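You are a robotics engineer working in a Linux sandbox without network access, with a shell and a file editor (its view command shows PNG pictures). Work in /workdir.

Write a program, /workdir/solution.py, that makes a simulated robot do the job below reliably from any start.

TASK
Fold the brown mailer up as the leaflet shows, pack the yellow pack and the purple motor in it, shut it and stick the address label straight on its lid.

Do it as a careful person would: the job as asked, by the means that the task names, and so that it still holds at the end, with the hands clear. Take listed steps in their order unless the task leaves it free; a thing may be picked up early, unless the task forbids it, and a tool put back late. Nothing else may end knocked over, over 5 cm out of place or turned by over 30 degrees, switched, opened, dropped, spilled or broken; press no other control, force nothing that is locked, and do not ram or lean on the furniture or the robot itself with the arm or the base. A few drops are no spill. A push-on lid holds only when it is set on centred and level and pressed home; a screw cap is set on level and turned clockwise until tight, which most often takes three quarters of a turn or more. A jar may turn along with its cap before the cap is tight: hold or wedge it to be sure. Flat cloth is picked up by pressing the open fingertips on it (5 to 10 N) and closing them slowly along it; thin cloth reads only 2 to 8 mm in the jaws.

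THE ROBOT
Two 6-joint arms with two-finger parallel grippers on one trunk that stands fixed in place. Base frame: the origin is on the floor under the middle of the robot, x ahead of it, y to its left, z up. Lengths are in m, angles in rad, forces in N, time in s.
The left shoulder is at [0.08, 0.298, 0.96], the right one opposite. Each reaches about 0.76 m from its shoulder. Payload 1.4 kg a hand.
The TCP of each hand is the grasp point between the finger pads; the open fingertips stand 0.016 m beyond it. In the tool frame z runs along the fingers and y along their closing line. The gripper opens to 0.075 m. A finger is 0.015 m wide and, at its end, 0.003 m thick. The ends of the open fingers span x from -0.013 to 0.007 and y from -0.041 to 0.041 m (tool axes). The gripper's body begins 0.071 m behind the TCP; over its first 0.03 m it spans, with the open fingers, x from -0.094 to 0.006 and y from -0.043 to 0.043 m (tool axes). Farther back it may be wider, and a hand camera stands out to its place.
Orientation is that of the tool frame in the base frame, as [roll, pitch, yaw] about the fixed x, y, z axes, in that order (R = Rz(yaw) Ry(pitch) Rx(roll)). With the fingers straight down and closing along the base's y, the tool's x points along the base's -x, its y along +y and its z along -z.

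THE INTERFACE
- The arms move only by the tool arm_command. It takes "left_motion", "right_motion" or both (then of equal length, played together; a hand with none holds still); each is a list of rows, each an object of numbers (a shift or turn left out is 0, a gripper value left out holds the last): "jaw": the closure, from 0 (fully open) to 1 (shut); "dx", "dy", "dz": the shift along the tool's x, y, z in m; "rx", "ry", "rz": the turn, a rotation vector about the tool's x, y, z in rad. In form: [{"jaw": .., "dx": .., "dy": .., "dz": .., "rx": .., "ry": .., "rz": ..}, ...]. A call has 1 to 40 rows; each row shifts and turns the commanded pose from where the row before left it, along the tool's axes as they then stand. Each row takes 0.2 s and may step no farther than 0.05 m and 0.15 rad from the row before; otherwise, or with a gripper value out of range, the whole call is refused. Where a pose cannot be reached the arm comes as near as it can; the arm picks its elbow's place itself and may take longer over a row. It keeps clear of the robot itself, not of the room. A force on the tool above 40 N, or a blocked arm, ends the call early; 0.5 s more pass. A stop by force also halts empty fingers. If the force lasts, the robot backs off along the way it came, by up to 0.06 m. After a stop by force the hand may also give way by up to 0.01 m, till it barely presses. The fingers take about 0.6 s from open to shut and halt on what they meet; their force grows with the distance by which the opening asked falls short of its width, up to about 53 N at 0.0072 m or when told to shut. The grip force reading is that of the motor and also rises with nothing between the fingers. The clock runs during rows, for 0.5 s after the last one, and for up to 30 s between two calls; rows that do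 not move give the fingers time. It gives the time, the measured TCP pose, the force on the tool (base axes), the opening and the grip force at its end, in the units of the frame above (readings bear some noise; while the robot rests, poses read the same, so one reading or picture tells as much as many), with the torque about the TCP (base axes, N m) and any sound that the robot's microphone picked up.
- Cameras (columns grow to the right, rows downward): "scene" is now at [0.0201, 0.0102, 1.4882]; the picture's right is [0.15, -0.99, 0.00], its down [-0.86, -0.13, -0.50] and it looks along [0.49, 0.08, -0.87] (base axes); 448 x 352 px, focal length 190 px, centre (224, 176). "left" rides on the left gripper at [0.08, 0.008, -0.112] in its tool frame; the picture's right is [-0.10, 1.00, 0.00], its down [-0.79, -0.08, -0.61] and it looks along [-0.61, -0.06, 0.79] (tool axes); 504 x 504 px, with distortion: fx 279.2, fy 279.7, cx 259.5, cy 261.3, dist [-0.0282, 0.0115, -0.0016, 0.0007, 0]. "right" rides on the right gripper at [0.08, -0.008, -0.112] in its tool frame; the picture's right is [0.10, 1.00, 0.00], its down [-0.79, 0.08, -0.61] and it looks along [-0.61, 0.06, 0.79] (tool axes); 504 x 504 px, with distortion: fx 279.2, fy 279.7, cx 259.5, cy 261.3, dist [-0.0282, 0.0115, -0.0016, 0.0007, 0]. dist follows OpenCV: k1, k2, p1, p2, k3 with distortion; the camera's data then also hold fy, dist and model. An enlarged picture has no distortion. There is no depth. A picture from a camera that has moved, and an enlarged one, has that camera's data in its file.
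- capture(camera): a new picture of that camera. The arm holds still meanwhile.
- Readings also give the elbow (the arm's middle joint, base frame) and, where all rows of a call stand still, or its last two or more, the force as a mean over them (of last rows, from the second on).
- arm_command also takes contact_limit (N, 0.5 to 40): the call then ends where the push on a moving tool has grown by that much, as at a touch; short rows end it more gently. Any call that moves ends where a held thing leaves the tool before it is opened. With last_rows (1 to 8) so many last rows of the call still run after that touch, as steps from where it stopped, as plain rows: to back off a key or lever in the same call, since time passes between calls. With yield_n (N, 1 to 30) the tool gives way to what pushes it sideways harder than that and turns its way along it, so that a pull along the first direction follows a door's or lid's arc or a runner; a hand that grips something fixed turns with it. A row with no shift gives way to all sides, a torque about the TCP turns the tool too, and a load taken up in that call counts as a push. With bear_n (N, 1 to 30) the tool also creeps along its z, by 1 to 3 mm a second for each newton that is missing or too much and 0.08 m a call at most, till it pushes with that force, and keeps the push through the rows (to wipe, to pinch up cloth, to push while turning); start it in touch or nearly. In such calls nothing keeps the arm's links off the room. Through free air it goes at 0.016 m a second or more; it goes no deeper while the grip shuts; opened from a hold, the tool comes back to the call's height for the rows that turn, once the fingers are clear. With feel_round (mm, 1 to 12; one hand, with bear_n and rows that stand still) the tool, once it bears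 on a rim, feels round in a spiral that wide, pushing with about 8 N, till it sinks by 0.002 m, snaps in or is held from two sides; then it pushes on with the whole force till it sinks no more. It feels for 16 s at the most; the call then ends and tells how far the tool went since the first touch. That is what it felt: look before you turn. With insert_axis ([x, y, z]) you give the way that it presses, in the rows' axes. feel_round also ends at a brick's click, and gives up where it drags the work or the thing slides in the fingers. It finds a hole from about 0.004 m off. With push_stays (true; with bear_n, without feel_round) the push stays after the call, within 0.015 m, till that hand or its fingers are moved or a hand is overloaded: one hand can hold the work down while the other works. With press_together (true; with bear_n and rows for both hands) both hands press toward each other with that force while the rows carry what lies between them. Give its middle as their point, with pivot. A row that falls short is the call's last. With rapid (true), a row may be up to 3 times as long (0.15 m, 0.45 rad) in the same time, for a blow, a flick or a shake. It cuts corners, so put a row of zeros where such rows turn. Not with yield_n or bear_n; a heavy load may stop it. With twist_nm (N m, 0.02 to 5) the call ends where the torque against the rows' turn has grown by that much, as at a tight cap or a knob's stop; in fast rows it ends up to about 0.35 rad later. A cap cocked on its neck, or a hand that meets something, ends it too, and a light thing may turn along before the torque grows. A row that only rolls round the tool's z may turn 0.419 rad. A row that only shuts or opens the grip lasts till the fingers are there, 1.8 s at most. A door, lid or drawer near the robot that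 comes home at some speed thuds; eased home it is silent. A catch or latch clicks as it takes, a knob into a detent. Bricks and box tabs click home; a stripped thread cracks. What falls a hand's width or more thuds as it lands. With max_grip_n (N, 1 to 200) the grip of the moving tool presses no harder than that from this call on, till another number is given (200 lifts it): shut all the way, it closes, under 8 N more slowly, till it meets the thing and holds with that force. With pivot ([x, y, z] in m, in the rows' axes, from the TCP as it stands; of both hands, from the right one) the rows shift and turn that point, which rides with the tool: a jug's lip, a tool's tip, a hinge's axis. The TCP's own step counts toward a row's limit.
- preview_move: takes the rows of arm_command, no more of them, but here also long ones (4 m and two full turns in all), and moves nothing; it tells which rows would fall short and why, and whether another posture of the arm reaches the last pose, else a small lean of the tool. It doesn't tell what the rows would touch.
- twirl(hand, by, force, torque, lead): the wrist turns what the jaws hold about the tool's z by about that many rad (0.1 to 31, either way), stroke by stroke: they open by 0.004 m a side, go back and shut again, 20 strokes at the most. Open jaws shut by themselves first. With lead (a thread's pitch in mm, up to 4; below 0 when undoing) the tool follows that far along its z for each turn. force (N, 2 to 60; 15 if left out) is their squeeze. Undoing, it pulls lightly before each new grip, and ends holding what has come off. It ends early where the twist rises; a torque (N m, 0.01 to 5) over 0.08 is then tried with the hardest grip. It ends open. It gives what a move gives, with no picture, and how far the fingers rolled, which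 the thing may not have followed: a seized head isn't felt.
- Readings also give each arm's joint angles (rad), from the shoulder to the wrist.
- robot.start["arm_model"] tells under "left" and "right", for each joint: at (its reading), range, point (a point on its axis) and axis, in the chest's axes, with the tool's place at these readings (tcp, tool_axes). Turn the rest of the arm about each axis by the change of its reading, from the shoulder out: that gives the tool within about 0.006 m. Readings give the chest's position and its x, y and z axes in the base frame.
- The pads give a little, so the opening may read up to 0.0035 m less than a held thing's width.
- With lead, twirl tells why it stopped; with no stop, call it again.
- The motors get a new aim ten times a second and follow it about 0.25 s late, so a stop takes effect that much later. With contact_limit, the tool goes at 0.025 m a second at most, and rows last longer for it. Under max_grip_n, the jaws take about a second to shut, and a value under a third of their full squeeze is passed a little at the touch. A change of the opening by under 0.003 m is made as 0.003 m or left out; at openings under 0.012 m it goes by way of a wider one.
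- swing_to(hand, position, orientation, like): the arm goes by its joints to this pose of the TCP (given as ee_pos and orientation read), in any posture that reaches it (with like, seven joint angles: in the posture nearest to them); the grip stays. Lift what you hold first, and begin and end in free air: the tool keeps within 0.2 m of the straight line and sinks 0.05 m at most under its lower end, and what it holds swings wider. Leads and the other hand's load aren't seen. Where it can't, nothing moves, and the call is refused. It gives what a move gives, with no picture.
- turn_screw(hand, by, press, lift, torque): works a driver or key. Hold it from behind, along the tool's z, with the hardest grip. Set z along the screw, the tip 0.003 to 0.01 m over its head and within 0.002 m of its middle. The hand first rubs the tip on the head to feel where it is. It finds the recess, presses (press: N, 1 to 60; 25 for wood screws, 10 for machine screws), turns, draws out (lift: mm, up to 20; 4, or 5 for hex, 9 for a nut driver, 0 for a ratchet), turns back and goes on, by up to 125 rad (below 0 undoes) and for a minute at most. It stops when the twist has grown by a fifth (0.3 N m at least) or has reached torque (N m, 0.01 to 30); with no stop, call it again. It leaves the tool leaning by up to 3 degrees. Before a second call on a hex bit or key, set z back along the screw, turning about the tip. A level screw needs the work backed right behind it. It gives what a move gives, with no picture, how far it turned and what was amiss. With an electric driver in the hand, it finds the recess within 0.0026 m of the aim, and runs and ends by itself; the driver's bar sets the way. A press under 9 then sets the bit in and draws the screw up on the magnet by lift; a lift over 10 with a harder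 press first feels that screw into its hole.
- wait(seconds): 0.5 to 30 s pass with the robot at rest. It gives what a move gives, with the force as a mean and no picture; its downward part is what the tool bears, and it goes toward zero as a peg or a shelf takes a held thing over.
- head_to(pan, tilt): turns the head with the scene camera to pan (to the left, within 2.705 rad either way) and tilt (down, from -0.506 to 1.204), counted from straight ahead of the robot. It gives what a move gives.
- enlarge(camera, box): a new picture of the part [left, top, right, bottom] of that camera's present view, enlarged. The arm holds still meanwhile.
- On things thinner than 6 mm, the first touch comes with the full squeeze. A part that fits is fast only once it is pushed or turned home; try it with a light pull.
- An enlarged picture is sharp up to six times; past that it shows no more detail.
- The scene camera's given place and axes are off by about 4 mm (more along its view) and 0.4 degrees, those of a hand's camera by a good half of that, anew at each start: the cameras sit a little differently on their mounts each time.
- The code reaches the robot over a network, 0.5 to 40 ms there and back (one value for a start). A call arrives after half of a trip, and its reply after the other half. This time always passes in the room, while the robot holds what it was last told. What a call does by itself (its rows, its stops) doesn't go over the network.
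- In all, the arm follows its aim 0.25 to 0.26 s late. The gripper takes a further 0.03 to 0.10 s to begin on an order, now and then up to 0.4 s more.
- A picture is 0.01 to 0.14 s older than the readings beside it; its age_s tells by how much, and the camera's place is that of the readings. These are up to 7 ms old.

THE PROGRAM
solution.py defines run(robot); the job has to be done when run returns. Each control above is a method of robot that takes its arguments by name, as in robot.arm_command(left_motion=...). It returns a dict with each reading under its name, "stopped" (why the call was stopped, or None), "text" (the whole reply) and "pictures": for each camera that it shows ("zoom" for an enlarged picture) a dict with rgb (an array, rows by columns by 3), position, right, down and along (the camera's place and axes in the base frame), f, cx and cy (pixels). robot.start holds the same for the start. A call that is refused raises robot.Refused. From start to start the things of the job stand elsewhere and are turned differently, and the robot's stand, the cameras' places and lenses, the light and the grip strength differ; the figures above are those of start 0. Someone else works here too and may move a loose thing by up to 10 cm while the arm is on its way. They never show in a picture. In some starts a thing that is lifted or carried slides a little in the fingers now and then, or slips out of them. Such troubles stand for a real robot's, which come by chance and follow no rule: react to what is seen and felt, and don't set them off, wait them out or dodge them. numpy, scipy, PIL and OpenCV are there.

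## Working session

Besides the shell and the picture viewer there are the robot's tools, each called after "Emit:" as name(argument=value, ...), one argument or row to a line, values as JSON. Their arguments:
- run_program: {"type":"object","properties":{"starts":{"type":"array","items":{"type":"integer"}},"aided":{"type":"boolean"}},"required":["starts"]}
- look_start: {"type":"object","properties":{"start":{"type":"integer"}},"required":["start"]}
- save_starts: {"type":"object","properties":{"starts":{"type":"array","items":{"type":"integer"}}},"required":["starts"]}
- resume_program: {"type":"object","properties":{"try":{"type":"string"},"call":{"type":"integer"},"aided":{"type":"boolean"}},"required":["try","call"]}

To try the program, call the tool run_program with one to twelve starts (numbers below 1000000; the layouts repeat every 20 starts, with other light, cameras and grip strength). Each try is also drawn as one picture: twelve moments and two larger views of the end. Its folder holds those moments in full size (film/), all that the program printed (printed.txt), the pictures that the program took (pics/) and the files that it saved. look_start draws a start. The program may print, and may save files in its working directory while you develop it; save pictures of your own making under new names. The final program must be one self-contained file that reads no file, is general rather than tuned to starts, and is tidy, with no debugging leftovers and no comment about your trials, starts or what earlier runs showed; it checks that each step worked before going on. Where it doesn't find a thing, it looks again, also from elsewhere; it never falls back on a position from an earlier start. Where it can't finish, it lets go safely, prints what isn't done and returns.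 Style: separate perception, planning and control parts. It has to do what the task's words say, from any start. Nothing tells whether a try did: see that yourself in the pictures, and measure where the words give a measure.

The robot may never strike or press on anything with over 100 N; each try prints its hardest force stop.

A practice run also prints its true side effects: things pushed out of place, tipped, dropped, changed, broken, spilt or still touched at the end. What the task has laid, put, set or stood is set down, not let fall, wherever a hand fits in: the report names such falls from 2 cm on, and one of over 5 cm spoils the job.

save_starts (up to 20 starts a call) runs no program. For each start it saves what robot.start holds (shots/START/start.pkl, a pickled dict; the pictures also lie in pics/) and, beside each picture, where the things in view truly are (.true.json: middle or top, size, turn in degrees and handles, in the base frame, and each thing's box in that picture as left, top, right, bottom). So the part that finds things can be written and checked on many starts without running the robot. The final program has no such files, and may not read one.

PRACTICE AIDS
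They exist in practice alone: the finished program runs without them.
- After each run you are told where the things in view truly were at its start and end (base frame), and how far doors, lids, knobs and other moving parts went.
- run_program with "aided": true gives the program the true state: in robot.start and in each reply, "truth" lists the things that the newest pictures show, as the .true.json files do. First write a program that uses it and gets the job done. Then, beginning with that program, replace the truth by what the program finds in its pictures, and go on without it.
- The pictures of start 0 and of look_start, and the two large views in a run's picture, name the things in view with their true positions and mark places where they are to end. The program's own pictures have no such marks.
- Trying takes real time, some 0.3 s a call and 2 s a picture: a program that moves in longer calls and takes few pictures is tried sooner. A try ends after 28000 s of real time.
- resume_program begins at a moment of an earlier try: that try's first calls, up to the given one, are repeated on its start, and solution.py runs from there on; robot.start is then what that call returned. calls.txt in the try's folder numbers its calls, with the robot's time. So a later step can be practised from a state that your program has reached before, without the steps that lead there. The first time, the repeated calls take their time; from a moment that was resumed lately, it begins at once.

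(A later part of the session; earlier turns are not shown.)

```bash
cd /workdir && cat src/h_job.py dev.py dry.py solution.py
```

```text
# ======================================================================================
# The job, step by step
# ======================================================================================
class Job:
    def plan(self, what, script_of, ranges_of, dislike=None, hands=HANDS):
        """The script for a piece of work, with the working hand and the values that leave the most room."""
        found = {hand: choose(self.arms, lambda **values: script_of(hand, **values), ranges_of(hand), dislike, self.attempt)
                 for hand in hands}
        hand = min(found, key=lambda hand: found[hand][2])
        values, self.room, self.cost = found[hand]
        self.best = hand, values
        if self.room < -0.002:
            raise Trouble("no room to " + what)
        return script_of(hand, **values)

    def perform(self, script):
        self.hands.travel(script.stages[0].ways, self.scene)
        legs = []
        for stage in script.stages[1:]:
            legs.append((stage.ways, stage.step))
            if stage.pause is not None or stage is script.stages[-1]:
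                self.hands.follow(legs)
                legs, self.scene = [], stage.scene
                if stage.pause:
                    self.hands.wait(stage.pause)
                self.note(script.stages.index(stage))
                if stage.check:
                    stage.check()

    def home_bearing(self, hand):
        """The direction from the mailer to an arm's foot, in the mailer's frame."""
        u, v, _ = apply(inv(self.scene.box), self.arms[hand].base)
        return np.degrees(np.arctan2(v, u))

    def stance(self, hand, prefix="", tilt=(0, 48)):
        """Ranges of heading, tilt and roll that suit an arm."""
        home = self.home_bearing(hand)
        return {prefix + "heading": (home + 50, home + 310), prefix + "tilt": tilt, prefix + "roll": (home - 125, home + 125)}

    def pin(self, hand, tilt=(-35, 48)):
        """Ranges of heading and tilt for the hand that holds the card down while this one works."""
        home = self.home_bearing(other_than(hand))
        return {"hold_heading": (home + 55, home + 305), "hold_tilt": tilt}

    def resting(self, hand):
        y = np.clip(self.scene.box[1, 3] + self.arms[hand].side * 0.33, -0.48, 0.52)
        return Way(pose([0.3, y, self.scene.floor + 0.19], DOWN), 0.02)

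    def clear_view(self):
        away = [hand for hand in HANDS if np.linalg.norm(self.hands.pose(hand)[:3, 3] - self.resting(hand).T[:3, 3]) > 0.04]
        if away:
            self.hands.travel({hand: self.resting(hand) for hand in away}, self.scene)

    def caught(self, hand, direction):
        """A check that a finger has not run on in the direction in which it pushes."""
        def check():
            if self.hands.miss(hand) @ direction > 0.014:
                raise Trouble("the edge slipped off the finger")
        return check

    # ---- front and back wall ---------------------------------------------------------
    def raise_front(self, scooped=36, top=82):
        """Pins the back wall, scoops the front edge up and takes it in the jaws; then bends the back crease and the
        front one far enough for a finger to get under the walls."""
        scene = self.scene.laid_flat()
        box, forward, start = scene.box, scene.box[:3, 1], max(scene.angles["back"], 0)
        tipped = lambda angle, **angles: scene.but(box @ turn_about(BACK_CREASE, -X * rad(angle)), back=angle, **angles)
        low, rest = 10, 38

        def script_of(hand, scoop_u, scoop_flip, u, flip, slant, skew, hold_u, hold_v, hold_heading, hold_tilt):
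            def scoop(angle, load=1.0):
                return scooping(box, BACK_CREASE + vec(scoop_u, 0, 0), -Y, 0.168, angle, aim(90, 6, 90 + 90 * np.sign(scoop_flip)),
                                0.024, load * 5.5, load * min(angle / 8, 1.4))

            def fold(tip, angle, force=(0, 0, 0)):
                then = tipped(tip, front=angle)
                return pinching(then.panel("front"), place, 90 + skew, flip).pushing(then.box[:3, :3] @ force), None, then

            place = vec(u, -0.094, 0)
            grip = pinching(tipped(low).box @ turn_about(place, vec(-rad(slant), 0, 0)), place, 90 + skew, flip, 0.05)
            hold = straddling(box, hold_u, hold_v + 0.032 * abs(cos(hold_heading)), hold_heading, hold_tilt)
            before = scoop(0, 0).moved(-0.009 * forward)
            s = Script(hand, tipped(start), ["front", "front_earL", "front_earR"])
            s.via(before.moved(0.025 * Z), hold.moved(0.025 * Z))
            s.via(before.moved(0.002 * Z), hold.moved(0.003 * Z), step=0.012)
            s.via(before.pushing(-3 * Z), hold.pushing(-16 * Z), pause=0)
            s.via(scoop(0, 0).pushing(forward - 5 * Z), step=0.004)
            s.via(scoop(0).pushing(5.5 * forward - 6 * Z), hold.pushing(-16 * Z - 2 * forward), pause=0)
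            s.add(scoop(0))
            for angle in (1, 4, 10, 20):
                s.via(scoop(angle), step=0.009)
            s.add(scoop(scooped), None, tipped(scooped), step=0.009, pause=0, check=self.caught(hand, forward))
            s.via(scoop(22, 0.5), hold.pushing(-16 * Z), step=0.03)
            s.via(scoop(low, 0.1), None, tipped(low), step=0.03)
            s.via(scoop(low, 0).moved(-0.008 * forward))
            s.add(grip.backed(0.03), step=0.03)
            s.add(grip, pause=0)
            s.via(fold(14, 42)[0].opened(0.018), step=0.01)
            s.add(*fold(14, 42), pause=0.5)
            s.via(*fold(35, 28, 2.4 * Z), step=0.03)
            s.via(*fold(55, 20, 2.4 * Z), step=0.03)
            s.add(*fold(top, 16, 2.4 * Z), step=0.03, pause=6)
            s.via(*fold(55, 22), step=0.03)
            s.via(None, hold)
            s.via(None, hold.backed(0.04), step=0.03)
            s.add(None, hold.moved(0.1 * Z + 0.12 * self.arms[other_than(hand)].side * Y), step=0.035, pause=0)
            s.via(*fold(40, 35), step=0.03)
            s.via(*fold(20, 50), step=0.03)
            for angle in (70, 92):
                then = scene.but(back=rest, front=angle)
                s.add(pinching(then.panel("front"), place, 90 + skew, flip).pushing(-3 * Z), None, then, step=0.03)
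            s.stages[-1].pause = 2
            done = pinching(scene.but(front=70).panel("front"), place, 90 + skew, flip)
            s.via(done)
            s.via(done.opened(0.05))
            s.via(done.opened(0.05).backed(0.05), None, scene.but(back=rest, front=48), step=0.03)
            return s

        self.perform(self.plan("raise the front wall", script_of, lambda hand: dict(
            scoop_u=(-0.07, 0.07), scoop_flip=(-1, 1), u=(-0.062, 0.062), flip=(-1, 1), slant=(25, 48), skew=(-45, 45),
            hold_u=(-0.06, 0.06), hold_v=(0.078, 0.108), **self.pin(hand)),
            lambda scoop_u, u, hold_u, skew, **_: 0.05 * abs(scoop_u - hold_u) + 0.01 * (abs(u) < 0.028)
            + 0.01 * (abs(scoop_u) < 0.022) + 3e-5 * abs(skew)))

    def press_flat(self, script, work, hold, force):
        """Stages that set the holding fingers on the card, which may stand tipped, and press it down."""
        ends = apply(hold.T, [(0, y * hold.opening / 2, TIP[2]) for y in (-1, 1)])
        rise = apply(self.scene.box @ inv(script.scene.box), ends) - ends
        rise = np.where(rise[..., 0, 2:] > rise[..., 1, 2:], rise[..., 0, :], rise[..., 1, :])
        script.add(work, hold.moved(rise + 0.03 * Z), self.scene)
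        script.via(None, hold.moved(rise + 0.004 * Z), step=0.015)
        script.via(None, hold.moved(0.002 * Z), step=0.012)
        script.via(None, hold.pushing(-force * Z), self.scene.laid_flat(), pause=0)

    def sweep(self, script, name, at, angles, away, dwell):
        """Stages in which shut fingers bend a crease through these angles, hold it there and let it spring back."""
        scene, start, top = script.scene, angles[0], angles[-1]
        end = SET_SHARE * top
        script.add(at(start))
        for k, angle in enumerate(angles[1:], 1):
            script.add(at(angle, np.clip((angle - start) / 30, 0, 1)), None, scene.but(**{name: angle}),
                       pause=dwell if angle == top else None)
        for angle in np.linspace(top, end - 8, 5)[1:]:
            script.via(at(angle), step=0.03)
        script.add(at(end - 8).backed(away), None, scene.but(**{name: end}), step=0.03)

    def crease_front(self, top=144):
        """Bends the front wall right over, so that it springs back to upright."""
        scene = self.scene.laid_flat()
        angles = np.linspace(scene.angles["front"] - 4, top, 7)

        def script_of(hand, u, heading, tilt, roll, follow, hold_u, hold_v, hold_heading, hold_tilt):
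            def at(angle, load=0.0):
                R = scene.box[:3, :3] @ rot(-X * rad(follow * (angle - top))[..., None]) @ aim(heading, tilt, roll)
                return sweeping(scene.but(front=angle).panel("front"), FRONT_AND_EARS, -side * u, -0.103, R,
                                load * np.interp(angle, [125, top], [3.8, 7]))
            side, s = self.arms[hand].side, Script(hand, scene, ["front"])
            hold = straddling(scene.box, side * hold_u, hold_v - 0.022 * abs(cos(hold_heading)), hold_heading, hold_tilt, 0.04)
            self.press_flat(s, at(angles[0]).backed(0.04), hold, 20)
            self.sweep(s, "front", at, angles, 0.04, 12)
            s.via(None, hold)
            s.via(None, hold.moved(0.05 * Z))
            return s

        self.perform(self.plan("fold the front wall", script_of, lambda hand: dict(
            u=(0.022, 0.065), follow=(0, 0.4), hold_u=(-0.02, 0.07), hold_v=(0.03, 0.043), **self.stance(hand, tilt=(10, 55)),
            **self.pin(hand)),
            lambda u, hold_u, heading, tilt, **_: 0.15 * (u + hold_u) + 3e-4 * np.maximum(30 - tilt * sin(heading), 0)))

    def crease_back(self, top=143):
        """Bends the back wall right over by the lid, so that it springs back to upright."""
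        scene = self.scene.laid_flat()
        angles = np.r_[np.linspace(scene.angles["back"] - 4, 95, 4), 110, 122, 133, top]

        def script_of(hand, first_u, last_u, first_v, last_v, follow, heading, tilt, roll, hold_u, hold_heading, hold_tilt):
            def at(angle, load=0.0):
                R = scene.box[:3, :3] @ rot(X * rad(follow * (angle - top))[..., None]) @ aim(heading, tilt, roll)
                u, v = between((first_u, first_v), (last_u, last_v), np.interp(angle, [angles[0], 100], [0, 1]))
                return sweeping(scene.but(back=angle).panel("lid"), LID_AND_WINGS, -side * u, v, R, load * 0.24 / (v - 0.0515))
            side, s = self.arms[hand].side, Script(hand, scene, ["lid", "back", "wingL", "wingR"])
            hold = straddling(scene.box, side * hold_u, 0, hold_heading, hold_tilt, 0.072)
            self.press_flat(s, at(angles[0]).backed(0.07), hold, 22)
            self.sweep(s, "back", at, angles, 0.07, 12)
            s.via(None, hold)
            s.via(None, hold.moved(0.05 * Z))
            return s

        self.perform(self.plan("fold the back wall", script_of, lambda hand: dict(
            first_u=(0.05, 0.095), last_u=(0, 0.062), first_v=(0.165, 0.19), last_v=(0.16, 0.2), follow=(0, 0.5), hold_u=(0.14, 0.195),
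            **self.stance(hand, tilt=(30, 70)), **self.pin(hand, (-48, 48))),
            lambda first_u, last_u, last_v, hold_u, **_:
            0.15 * first_u + 0.02 * (last_u + hold_u) / (last_v - 0.05)))

    # ---- ears and side walls ---------------------------------------------------------
    def hold_front(self, script, work, hold_u, hold_skew, hold_flip, upright=88):
        """Stages that take the front wall in the jaws, set it upright and press it on the board; gives the last ones."""
        scene = script.scene
        place = vec(self.arms[script.hand].side * hold_u, -0.094, 0)
        grip, hold = (pinching(scene.but(front=angle).panel("front"), place, 90 + hold_skew, hold_flip)
                      for angle in (scene.angles["front"], upright))
        script.touched[other_than(script.hand)] = ["front"]
        script.add(work, grip.opened(0.03).backed(0.045))
        script.add(None, grip.opened(0.03), pause=0)
        script.via(None, grip, pause=0.5)
        script.via(None, hold.pushing(-12 * Z), scene.but(front=upright), pause=0)
        return hold, grip, grip.opened(0.03), grip.opened(0.03).backed(0.05)

    HOLD_FRONT = dict(hold_u=(0.028, 0.055), hold_skew=(-50, 50), hold_flip=(-1, 1))

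    def fold_ear(self, wall, tag, top=154):
        """Pushes an ear in until it nearly lies on its wall, so that it springs back to square."""
        scene, name = self.scene.laid_flat(), wall + "_ear" + tag
        side, end = 1 if tag == "R" else -1, 1 if wall == "back" else -1
        angles = np.linspace(scene.angles[name] - 10, top, 7)

        def script_of(hand, heading, tilt, roll, last_heading, last_tilt, last_roll, **hold):
            def at(angle, load=0.0):
                stance = between((heading, tilt, roll), (last_heading, last_tilt, last_roll), np.interp(angle, [0, top], [0, 1]))
                return sweeping(scene.but(front=88, **{name: angle}).panel(name), OUTLINES[name], side * 0.114, end * 0.066,
                                scene.box[:3, :3] @ aim(*stance), load * 2.3)
            s = Script(hand, scene, [name])
            release = self.hold_front(s, at(angles[0]).backed(0.06), **hold)
            self.sweep(s, name, at, angles, 0.07, 2)
            for w in release:
                s.via(None, w)
            return s

        self.perform(self.plan("fold the " + name, script_of, lambda hand: dict(
            **self.HOLD_FRONT, **self.stance(hand), **self.stance(hand, "last_")),
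            lambda heading, roll, last_heading, last_roll, tilt, last_tilt, **_:
            2e-5 * (abs(heading - last_heading) + abs(roll - last_roll) + tilt + last_tilt), [HANDS[side > 0]]))

    def lift_flap(self, tag, top=62):
        """Scoops the end of a side flap up and bends it, so that it stays off the board."""
        scene, side = self.scene.laid_flat(), 1 if tag == "R" else -1
        box, inward = scene.box, -side * scene.box[:3, 0]
        names = ["top" + tag, "inner" + tag]
        bent = lambda angle: scene.but(front=88, **dict.fromkeys(names, angle / 2))

        def script_of(hand, v, **hold):
            def scoop(angle, load=1.0):
                return scooping(box, vec(side * 0.1515, v, 0), side * X, 0.0685, angle, leaning(-side * 6, 0), 0.024,
                                load * np.interp(angle, [20, 50], [5, 1]), load * min(angle / 6, 2), np.interp(angle, [25, 55], [0, 0.008]))
            before = scoop(0, 0).moved(-0.01 * inward)
            s = Script(hand, scene, names)
            release = self.hold_front(s, before.moved(0.025 * Z), **hold)
            s.via(before.moved(0.002 * Z), step=0.012)
            s.via(before.pushing(-3 * Z), pause=0)
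            s.via(scoop(0, 0).pushing(inward - 5 * Z), step=0.004)
            s.via(scoop(0).pushing(5 * inward - 6 * Z), release[0].pushing(-12 * Z - 2 * inward), pause=0)
            s.add(scoop(0))
            for angle in (2, 8, 20, 40):
                s.via(scoop(angle), step=0.007)
            s.add(scoop(top), release[0].pushing(-12 * Z), bent(top), step=0.007, pause=2)
            s.via(scoop(40, 0))
            s.add(scoop(40, 0).moved(0.04 * Z - 0.015 * inward), None, bent(28))
            for w in release:
                s.via(None, w)
            return s

        self.perform(self.plan("lift the side flap", script_of, lambda hand: dict(v=(-0.035, 0.005), **self.HOLD_FRONT),
                               lambda v, **_: 0.1 * abs(v), [HANDS[side > 0]]))

    def roll_side(self, tag):
        """Stands a side flap against the ears and rolls it over them: one finger bends the inner wall down while the
        other backs the outer wall, and the jaws press the tab home."""
        scene, side = self.scene.laid_flat(), 1 if tag == "R" else -1
        box, inward = scene.box, -side * scene.box[:3, 0]
        names = [part + tag for part in ("outer", "top", "inner")]
        bent = lambda outer, over: scene.but(front=88, **dict(zip(names, (outer, over / 2, over / 2))))
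        first, kink = scene.angles[names[0]], scene.angles[names[1]] + scene.angles[names[2]]

        def script_of(hand, v, lean, first_lean, first_across, across, **hold):
            def pushed(outer, over, load=1.0):
                share = np.interp(outer, [first, 90], [0, 1])
                tilt, leant, reach = between((first_across, first_lean, 0.208), (across, lean, 0.198), share)
                return sweeping(bent(outer, over).panel(names[2]), OUTLINES[names[2]], side * reach, v,
                                box[:3, :3] @ leaning(-side * tilt, leant), load * np.interp(over, [kink, 70], [1.4, 3]))

            def straddled(over, gap, tilt, lever):
                tip = apply(panel_pose(names[2], bent(90, over).angles), vec(side * (0.155 + lever), 0, -CARD / 2))
                opening = (0.0845 + gap - side * tip[0]) / cos(tilt)
                R = leaning(-side * tilt, lean)
                return way(box, vec(tip[0], v, tip[2]), R, opening, pad(R, opening, side * X), -2.5 * side * X - 3.3 * sin(over) * Z)

            s = Script(hand, scene, names + ["front_ear" + tag, "back_ear" + tag])
            release = self.hold_front(s, pushed(first, kink - 12, 0).backed(0.04), **hold)
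            s.add(pushed(first, kink - 12, 0))
            for outer in np.linspace(first, 91, 5)[1:]:
                s.add(pushed(outer, kink + 5), None, bent(outer, kink + 5))
            s.add(pushed(91, 65), None, bent(91, 65), step=0.012)
            for over, gap, tilt, lever in ((88, 0.007, 22, 0.038), (110, 0.002, 18, 0.037), (135, 0.001, 11, 0.035), (160, 0, 4, 0.034)):
                s.add(straddled(over, gap, tilt, lever), None, bent(90, over), step=0.008)
            home = straddled(180, 0, 0, 0.033)
            s.add(home.opened(0.007), None, bent(90, 180), pause=1)
            s.via(home.opened(0.024).pushing(0 * Z))
            s.add(home.opened(0.024).backed(0.06))
            for w in release:
                s.via(None, w)
            return s

        self.perform(self.plan("roll the side wall", script_of, lambda hand: dict(
            v=(-0.02, 0.005), lean=(0, 35), first_lean=(0, 30), first_across=(38, 55), across=(20, 40), **self.HOLD_FRONT),
            lambda v, lean, **_: 0.1 * abs(v) + 1e-4 * lean, [HANDS[side > 0]]))
import pickle,time,os,glob,json
for f in sorted(glob.glob('/workdir/src/[a-z]_*.py')): exec(compile(open(f).read(),f,'exec'))
np.set_printoptions(precision=4,suppress=True,linewidth=200)
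deg=np.degrees
def cached_arms(n):
    st=pickle.load(open(f'/workdir/shots/{n}/start.pkl','rb')); A={h:Arm(st,h) for h in HANDS}
    if os.path.exists(f'/workdir/cal{n}.pkl'):
        cal=pickle.load(open(f'/workdir/cal{n}.pkl','rb'))
        for h in HANDS: A[h].set_errors(cal[h])
    return st,A
def from_truth(truth,S=None):
    S=Scene(np.eye(4),{},{},0.7505) if S is None else S.but()
    for t in truth or []:
        nm=t['name']
        if nm=='brown mailer': S.box=pose([t['centre'][0],t['centre'][1],0.7505],rot(Z*rad(t['yaw']))); S.tilt=t['tilt']; S.z=t['centre'][2]; S.box=pose(t['centre'],S.box[:3,:3]@rot(-X*rad(t['tilt']))) if t['tilt']>3 else S.box
        elif nm in('yellow pack','purple motor'): S.blocks[nm.split()[1]]=(pose(t['centre'],rot(Z*rad(t['yaw']))),np.array(t['size']))
        elif nm=='address label' and 'feeder' not in S.blocks: S.blocks['feeder']=(pose([t['centre'][0]+0.031,t['centre'][1],0.787]),np.array([0.142,0.12,0.076]))
        elif 'now' in t and nm.startswith('brown mailer'):
            w=nm.split()[2:]; sd={'left':'L','right':'R'}.get(w[0],''); n=' '.join(w[1:] if sd else w)
            S.angles[{'front wall':'front','back wall':'back','tuck flap':'tuck','outer wall':'outer','wall top':'top','inner wall':'inner','lid wing':'wing'}.get(n,n).replace(' ','_')+sd]=t['now']
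    T={t['name'][13:]:t for t in truth or [] if 'pivot' in t and t['name'].startswith('brown mailer')}; B=inv(S.box)
    def axis_angle(part):
        for sd,sg in (('left',1),('right',-1)):
            if sd+' '+part in T: a=sg*B[:3,:3]@T[sd+' '+part]['axis']; return a
    a=axis_angle('back ear')
    if 'back wall' not in T and a is not None: S.angles['back']=deg(np.arctan2(a[2],a[1]))
    a=axis_angle('front ear')
    if 'front wall' not in T and a is not None: S.angles['front']=deg(np.arctan2(-a[2],a[1]))
    a=axis_angle('lid wing')
    if 'lid' not in T and a is not None: S.angles['lid']=(deg(np.arctan2(a[2],a[1]))-S.angles['back']+90)%360-90
    for sd,sg in (('left',-1),('right',1)):
        tag=sd[0].upper()
        if sd+' outer wall' not in T and sd+' wall top' in T: p=apply(B,T[sd+' wall top']['pivot']); S.angles['outer'+tag]=deg(np.arctan2(p[2],sg*p[0]-0.083))
    S.seen=set(T)
    return S
def start_scene(n):
    S=None
    for f in glob.glob(f'/workdir/shots/{n}/pics/*.true.json'):
        d=json.load(open(f)); S=from_truth(d if isinstance(d,list) else d.get('things',d),S)
    return S
def fmt(d): return ' '.join('%s=%.3g'%kv for kv in d.items())
class Bot(Hands):
    def __init__(s,robot,n):
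        st,A=cached_arms(n); s.cam=st['pictures']['scene']; s.n=0; s.id=n; s.S=start_scene(n); s.keep={}
        Hands.__init__(s,robot,A)
        if robot.start['t']>0:
            f=sorted(glob.glob('/workdir/runs/*/mark_%d_%.2f.pkl'%(n,robot.start['t'])))[-1]; s.commanded,s.bias,s.keep,w,s.n,s.reading,S=pickle.load(open(f,'rb')); s.way={h:Way(*w[h]) for h in w}; s.S=Scene(*S)
    def call(s,c,**a):
        r=Hands.call(s,c,**a); s.n+=1; s.last=r; s.S=from_truth(r.get('truth'),s.S)
        odd=[l for l in r['text'].split('\n') if l and not l.startswith(('t:','left_','right_','chest','head','truth','left joints allow','right joints allow'))]
        if odd and c=='arm_command': print('TEXT',str(odd)[:250])
        return r
    def mark(s,tag=''):
        print('MARK',tag,s.n,'t=%.0f'%s.reading['t']); pickle.dump((s.commanded,s.bias,s.keep,{h:(w.T,w.opening,w.point,w.force) for h,w in s.way.items()},s.n,{k:v for k,v in s.reading.items() if k!='pictures'},(s.S.box,s.S.angles,s.S.blocks,s.S.floor)),open('mark_%d_%.2f.pkl'%(s.id,s.reading['t']),'wb'))
    def sh(s,h):
        R=rot(Z*yaw_of(s.S.box)); return '%s err%s F%s'%(h[0],np.round(1000*s.miss(h)@R).astype(int).tolist(),np.round(s.reading[h+'_wrist_force']@R).astype(int).tolist())
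    def st(s,tag='',only=None,hands=()):
        if 'DRY' in os.environ: return
        A=s.S.angles; B=s.S.box
        print(tag,' '.join('%s=%.0f'%(k.replace('front_ear','fe').replace('back_ear','be'),A[k]) for k in sorted(A) if (any(o==k or (o[-1]=='*' and o[:-1] in k) for o in only.split()) if only else abs(A[k])>1.5)),'| %.0f %.0f %.1f t%s'%(B[0,3]*1000,B[1,3]*1000,deg(yaw_of(B)),getattr(s.S,'tilt','')),*[s.sh(h) for h in hands])
    def zoom(s,P=None,half=0.25):
        P=s.S.box[:3,3]+[0.03,0,0.03] if P is None else P
        p=s.cam; d=np.array(P)-p['position']; z=d@p['along']
        u,v=p['cx']+p['f']*d@p['right']/z,p['cy']+p['f']*d@p['down']/z; w=p['f']*half/z
        p=s.call('enlarge',camera='scene',box=[int(u-w),int(v-w*.785),int(u+w),int(v+w*.785)])['pictures']['zoom']
        pickle.dump((p,{h:s.joints(h) for h in HANDS},{h:s.opening(h) for h in HANDS},s.last.get('truth')),open('z_%03d.pkl'%s.n,'wb'))
        return p
    def cap(s,c):
        p=s.call('capture',camera=c)['pictures'][c]
        pickle.dump((p,{h:s.joints(h) for h in HANDS},{h:s.opening(h) for h in HANDS},s.last.get('truth')),open('c_%03d_%s.pkl'%(s.n,c),'wb'))
        return p
class DevJob(Job):
    def __init__(s,robot,n):
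        b=Bot(robot,n); s.b=b; s.hands=b; s.arms=b.arms; s.scene=b.S; s.attempt=0
    def look(s,*a,**k):
        s.clear_view(); s.b.zoom()
        if 'DRY' not in os.environ: s.scene=s.b.S
        s.b.st('look t=%.0f'%s.b.reading['t']); return s.scene
    def note(s,tag,only=None): s.b.st(tag,only or s.watch,HANDS)
    watch=None
    def plan(s,*a,**k):
        t=time.time()
        try: r=Job.plan(s,*a,**k)
        except Trouble:
            print('NO PLAN',a[0],s.best[0],fmt(s.best[1]),s.room); s.why(a[1],*s.best); raise
        print('plan',a[0],s.best[0],fmt(s.best[1]),'room %.0f cost %.0f %.1fs'%(1000*s.room,1000*s.cost,time.time()-t)); s.why(a[1],*s.best)
        if s.slow:
            for st in r.stages:
                if st.weighed and st.pause is None: st.pause=0
        return r
    slow=False
    def attempt_step(s,f,*a,tries=3,**k):
        for n in range(tries):
            try: f(*a,**k); return s.look()
            except Trouble as e:
                print('TROUBLE',e); s.attempt+=1; s.back_off(); s.look()
        raise Trouble('gave up')
    def back_off(s):
        H=s.hands; W={h:Way(H.pose(h),max(H.way[h].opening,0.03 if H.opening(h)>0.0015 else 0)) for h in HANDS}
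        H.follow([(W,0.02)]); H.follow([({h:w.backed(0.04) for h,w in W.items() if w.T[2,3]<0.9},0.02)] if any(w.T[2,3]<0.9 for w in W.values()) else [(W,0.02)])
    def why(s,stages_of,hand,values):
        if 'WHY' not in os.environ: return
        for k,st in enumerate(stages_of(hand,**{k:np.array([v]) for k,v in values.items()}).stages):
            if not st.weighed: continue
            o=[];L={}
            for h,w in st.ways.items():
                a=s.arms[h]; q=np.broadcast_to(a.solve(inv(a.foot)@w.T)-a.offset,(1,6)); qc=q+a.lead(q,w.force,w.point); l=Limb(a,q,w.opening); L[h]=(l,Limb(a,qc,w.opening,False))
                pan={n:l.room_to_points(apply(st.scene.panel(n),P))[0]+0.012*(n in st.touched[h]) for n,P in PANEL_POINTS.items() if apply(st.scene.panel(n),P)[:,2].max()>0.755}
                pan.update({n:l.room_to_points(block_points(*b))[0] for n,b in st.scene.blocks.items() if n not in st.touched[h]}); n=min(pan,key=pan.get)
                o.append('%s sl%.2f/%.2f all%.0f fl%.0f tr%.0f %s%.0f'%(h[0],a.slack(q)[0],a.slack(qc)[0],1e3*st.scene.room(l,st.touched[h])[0],1e3*l.room_to_floor(0.7505)[0],1e3*min(x.room_to_trunk()[0] for x in L[h]),n,1e3*pan[n])+(' q%s'%qc[0].round(1) if min(a.slack(q)[0],a.slack(qc)[0])<0.2 else ''))
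            print('   ',k,' | '.join(o),*(['arms %.0f/%.0f'%tuple(1e3*x.room_to_limb(y)[0] for x,y in zip(*L.values()))] if len(L)==2 else []))
if 'DRY' in os.environ: Bot.miss=lambda s,h: np.zeros(3)
"""kinematic dry run of solution.py: python3 dry.py START [run_dir call_mark_file]"""
import sys,os
exec(open('/workdir/dev.py').read())
class Mock:
    class Refused(Exception): pass
    def __init__(s,n,mark=None):
        s.start=pickle.load(open(f'/workdir/shots/{n}/start.pkl','rb')); s.A={h:Arm(s.start,h) for h in HANDS}
        if mark: m=pickle.load(open(mark,'rb')); s.start=dict(m[5],pictures=s.start['pictures']); s.T=dict(m[0])
        else: s.T={h:pose(s.start[h+'_ee_pos'],Rotation.from_euler('xyz',s.start[h+'_orientation']).as_matrix()) for h in HANDS}
        s.r={k:v for k,v in s.start.items() if k not in('truth','pictures')}; s.r.update(text='',stopped=None)
    def arm_command(s,left_motion=None,right_motion=None,**o):
        ms={h:m for h,m in (('left',left_motion),('right',right_motion)) if m}; s.r=dict(s.r)
        n=len(next(iter(ms.values()))); assert 1<=n<=40 and all(len(m)==n for m in ms.values())
        for k in range(n):
            for h,m in ms.items():
                x=np.array([m[k].get(c,0) for c in ('dx','dy','dz','rx','ry','rz')],float); s.T[h]=s.T[h]@twist(x)
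                if 'jaw' in m[k]: s.r[h+'_opening']=0.075*(1-m[k]['jaw'])
            L={h:Limb(s.A[h],s.A[h].solve(s.T[h])[None],s.r[h+'_opening']) for h in HANDS}
            g=min(L['left'].room_to_limb(L['right'])[0],*[l.room_to_trunk()[0] for l in L.values()])
            if g<0: print('GUARD? %.0f mm at t=%.1f'%(g*1000,s.r['t']))
        for h in ms:
            s.r[h+'_ee_pos']=s.T[h][:3,3].tolist(); s.r[h+'_orientation']=Rotation.from_matrix(s.T[h][:3,:3]).as_euler('xyz').tolist(); s.r[h+'_joint angles']=np.insert(s.A[h].solve(s.T[h]),2,0).tolist()
        s.r['t']+=0.2*n+0.5; return s.r
    def preview_move(s,**k): return dict(text="")
    def wait(s,seconds): return s.r
    def enlarge(s,**k): return dict(s.r,pictures={'zoom':s.start['pictures']['scene']})
    def capture(s,camera): return dict(s.r,pictures={camera:s.start['pictures'][camera]})
import runpy
m=Mock(int(sys.argv[1]),os.path.abspath(sys.argv[2]) if len(sys.argv)>2 else None); os.makedirs('/tmp/dry',exist_ok=True); os.chdir('/tmp/dry'); os.environ['DRY']='1'
runpy.run_path('/workdir/solution.py')['run'](m); print('dry ok t=%.0f'%m.r['t'])
exec(open('/workdir/dev.py').read())
def run(robot):
    j=DevJob(robot,3); j.watch='outerL topL innerL'
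    j.attempt_step(j.lift_flap,'L',tries=2); j.b.mark()
    if 'DRY' not in os.environ and j.scene.angles['topL']+j.scene.angles['innerL']<18: return
    j.slow=True; j.watch='back front_earL back_earL outerL topL innerL'
    j.attempt_step(j.roll_side,'L',tries=1); j.b.mark(); j.b.zoom(half=0.12)
```

```bash
cd /workdir && ls runs/049_start3 runs/049_start3/pics | head -40; cat runs/049_start3/printed.txt | tail -30; cat mont.py; python3 mont.py 'pics/*zoom.png' 3 1500
```

```text
runs/049_start3:
calls.txt
film
film.png
mark_3_216.80.pkl
pics
printed.txt
solution.py
z_071.pkl

runs/049_start3/pics:
082_zoom.json
082_zoom.png
096_zoom.json
096_zoom.png
plan lift the side flap left v=-7.74e-08 hold_u=0.0446 hold_skew=4.06 hold_flip=-0.515 room 19 cost 0 1.8s
1 innerL=-0 outerL=0 topL=0 | 406 -10 -85.0 t0 l err[0, -2, 0] F[0, -1, 0] r err[-3, 1, 2] F[0, 1, 1]
2 innerL=-0 outerL=0 topL=0 | 406 -9 -85.0 t0 l err[0, -2, 0] F[-1, -1, 0] r err[-1, 0, 0] F[-1, 0, 1]
3 innerL=-0 outerL=0 topL=0 | 405 -9 -85.0 t0 l err[0, -2, 0] F[0, -1, 0] r err[-3, 0, 0] F[3, -3, 10]
5 innerL=-0 outerL=-0 topL=0 | 405 -9 -85.0 t0 l err[0, 0, 0] F[0, -2, 3] r err[-3, 0, 0] F[0, -1, 12]
7 innerL=0 outerL=0 topL=-0 | 405 -9 -85.0 t0 l err[0, 1, 0] F[-4, -2, 3] r err[-3, 0, 0] F[0, 1, 13]
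13 innerL=2 outerL=0 topL=3 | 405 -10 -85.0 t0 l err[9, -1, 0] F[0, -1, 0] r err[-3, 1, 0] F[-1, 0, 13]
19 innerL=2 outerL=-0 topL=3 | 405 -9 -85.0 t0 l err[1, -2, -2] F[0, 0, -1] r err[0, 0, -3] F[0, 1, -1]
look t=217 back=61 beL=83 front=81 feL=91 innerL=2 topL=3 wingL=-14 wingR=8 | 405 -9 -85.0 t0
MARK  71 t=217
import sys,glob,os
from PIL import Image,ImageDraw
def last(): return sorted(glob.glob('runs/*'))[-1]
def mont(fs,cols=3,w=640,out='v/a.png'):
    ims=[Image.open(f) for f in fs]
    h=int(w*max(i.size[1]/i.size[0] for i in ims))
    W=Image.new('RGB',(w*min(cols,len(fs)),h*((len(fs)+cols-1)//cols)))
    for j,(f,im) in enumerate(zip(fs,ims)):
        im=im.convert('RGB').resize((w,int(w*im.size[1]/im.size[0])),Image.LANCZOS)
        ImageDraw.Draw(im).text((3,3),os.path.basename(f),fill=(255,0,0))
        W.paste(im,((j%cols)*w,(j//cols)*h))
    W.save(out)
if __name__=='__main__':
    pat=sys.argv[1]; 
    fs=[]
    for p in pat.split(','):
        fs+=sorted(glob.glob(p if p.startswith(('runs','v/','shots')) else last()+'/'+p))
    cols=int(sys.argv[2]) if len(sys.argv)>2 else 3; w=int(sys.argv[3]) if len(sys.argv)>3 else 560
    if len(sys.argv)>4: fs=eval('fs[%s]'%sys.argv[4])
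    print(len(fs)); mont(fs,cols,w)
2
```

View /workdir/v/a.png

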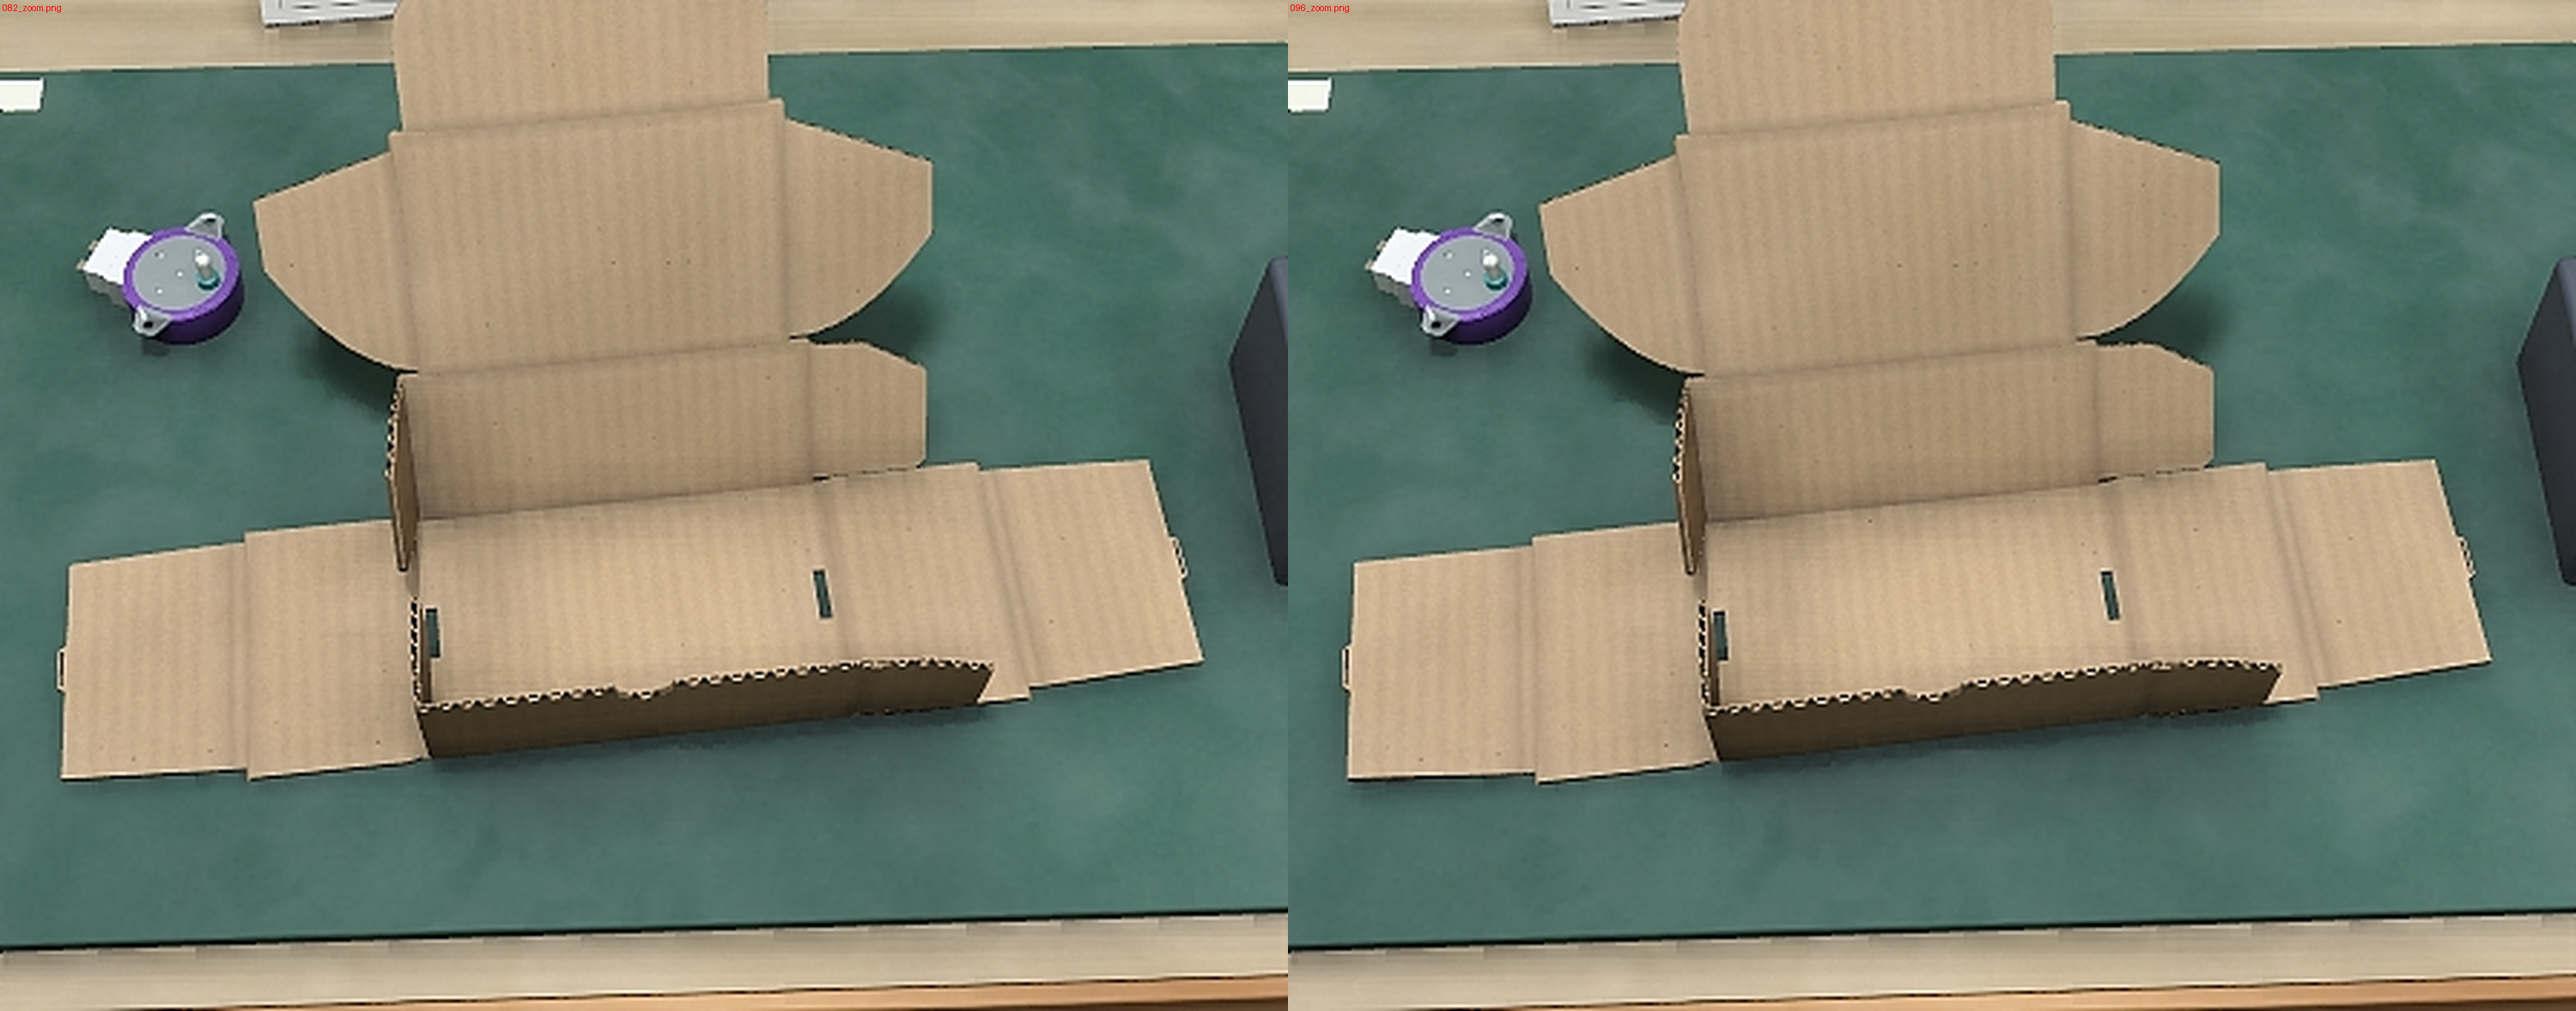

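```bash
cd /workdir && ls -d runs/* | awk -F_ '{print $1}' | uniq -c | awk '$1>1' ; ls -la --time-style=full-iso runs/012_start3 runs/012_start9 | head -30; ls -la --time-style=full-iso runs/012_start3/pics | sed -n '4p;$p';  ls -la --time-style=full-iso runs/012_start9/pics | sed -n '4p;$p'; ls -ld --time-style=full-iso runs/01[123]* runs/04[6-9]*; tail -2 runs/012_start3/calls.txt runs/012_start9/calls.txt runs/047_start3/calls.txt runs/048_start3/calls.txt| cut -c1-200; ls -la --time-style=full-iso runs/04[789]_start3/solution.py runs/04[789]_start3/printed.txt
```

```text
      2 runs/012
runs/012_start3:
total 41968
drwxr-xr-x  4 agent agent     4096 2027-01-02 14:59:40.690862989 +0000 .
drwxr-xr-x 51 agent agent     4096 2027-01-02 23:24:22.448140222 +0000 ..
-rw-r--r--  1 agent agent 41686048 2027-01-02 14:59:35.274862760 +0000 cal.pkl
-rw-r--r--  1 agent agent     3162 1970-01-01 00:00:00.000000000 +0000 calls.txt
drwxr-xr-x  2 agent agent     4096 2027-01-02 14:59:40.654862987 +0000 film
-rw-r--r--  1 agent agent  1257789 1970-01-01 00:00:00.000000000 +0000 film.png
drwxr-xr-x  2 agent agent     4096 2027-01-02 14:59:34.178763606 +0000 pics
-rw-r--r--  1 agent agent        0 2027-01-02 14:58:07.822859071 +0000 printed.txt
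-rw-r--r--  1 agent agent     1506 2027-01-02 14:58:07.542987869 +0000 solution.py

runs/012_start9:
total 41984
drwxr-xr-x  4 agent agent     4096 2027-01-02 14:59:40.934862999 +0000 .
drwxr-xr-x 51 agent agent     4096 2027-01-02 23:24:22.448140222 +0000 ..
-rw-r--r--  1 agent agent 41686115 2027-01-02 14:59:35.474862769 +0000 cal.pkl
-rw-r--r--  1 agent agent     3160 1970-01-01 00:00:00.000000000 +0000 calls.txt
drwxr-xr-x  2 agent agent     4096 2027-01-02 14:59:40.898862997 +0000 film
-rw-r--r--  1 agent agent  1276618 1970-01-01 00:00:00.000000000 +0000 film.png
drwxr-xr-x  2 agent agent     4096 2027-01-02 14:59:34.242798932 +0000 pics
-rw-r--r--  1 agent agent        0 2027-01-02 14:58:07.745299054 +0000 printed.txt
-rw-r--r--  1 agent agent     1506 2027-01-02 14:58:07.466704594 +0000 solution.py
-rw-r--r-- 1 agent agent    277 1970-01-01 00:00:00.000000000 +0000 000_left.json
-rw-r--r-- 1 agent agent 415262 1970-01-01 00:00:00.000000000 +0000 175_right.png
-rw-r--r-- 1 agent agent    274 1970-01-01 00:00:00.000000000 +0000 000_left.json
-rw-r--r-- 1 agent agent 362338 1970-01-01 00:00:00.000000000 +0000 175_right.png
drwxr-xr-x 4 agent agent 4096 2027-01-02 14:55:31.978852498 +0000 runs/011_start3
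drwxr-xr-x 4 agent agent 4096 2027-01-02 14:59:40.690862989 +0000 runs/012_start3
drwxr-xr-x 4 agent agent 4096 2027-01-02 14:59:40.934862999 +0000 runs/012_start9
drwxr-xr-x 4 agent agent 4096 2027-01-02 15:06:24.750880031 +0000 runs/013_start3
drwxr-xr-x 4 agent agent 4096 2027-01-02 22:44:33.796039473 +0000 runs/046_start3
drwxr-xr-x 4 agent agent 4096 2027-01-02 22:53:44.848062716 +0000 runs/047_start3
drwxr-xr-x 4 agent agent 4096 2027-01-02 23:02:42.940085411 +0000 runs/048_start3
drwxr-xr-x 4 agent agent 4096 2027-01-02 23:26:59.888146863 +0000 runs/049_start3
-rw-r--r-- 1 agent agent 5724 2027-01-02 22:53:38.437169070 +0000 runs/047_start3/printed.txt
-rw-r--r-- 1 agent agent  538 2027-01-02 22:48:13.308883240 +0000 runs/047_start3/solution.py
-rw-r--r-- 1 agent agent 6295 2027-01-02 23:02:31.810122088 +0000 runs/048_start3/printed.txt
-rw-r--r-- 1 agent agent  469 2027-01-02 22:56:13.463012143 +0000 runs/048_start3/solution.py
-rw-r--r-- 1 agent agent  937 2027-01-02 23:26:53.530474651 +0000 runs/049_start3/printed.txt
-rw-r--r-- 1 agent agent  404 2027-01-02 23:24:22.455305144 +0000 runs/049_start3/solution.pytail: option used in invalid context -- 2
```

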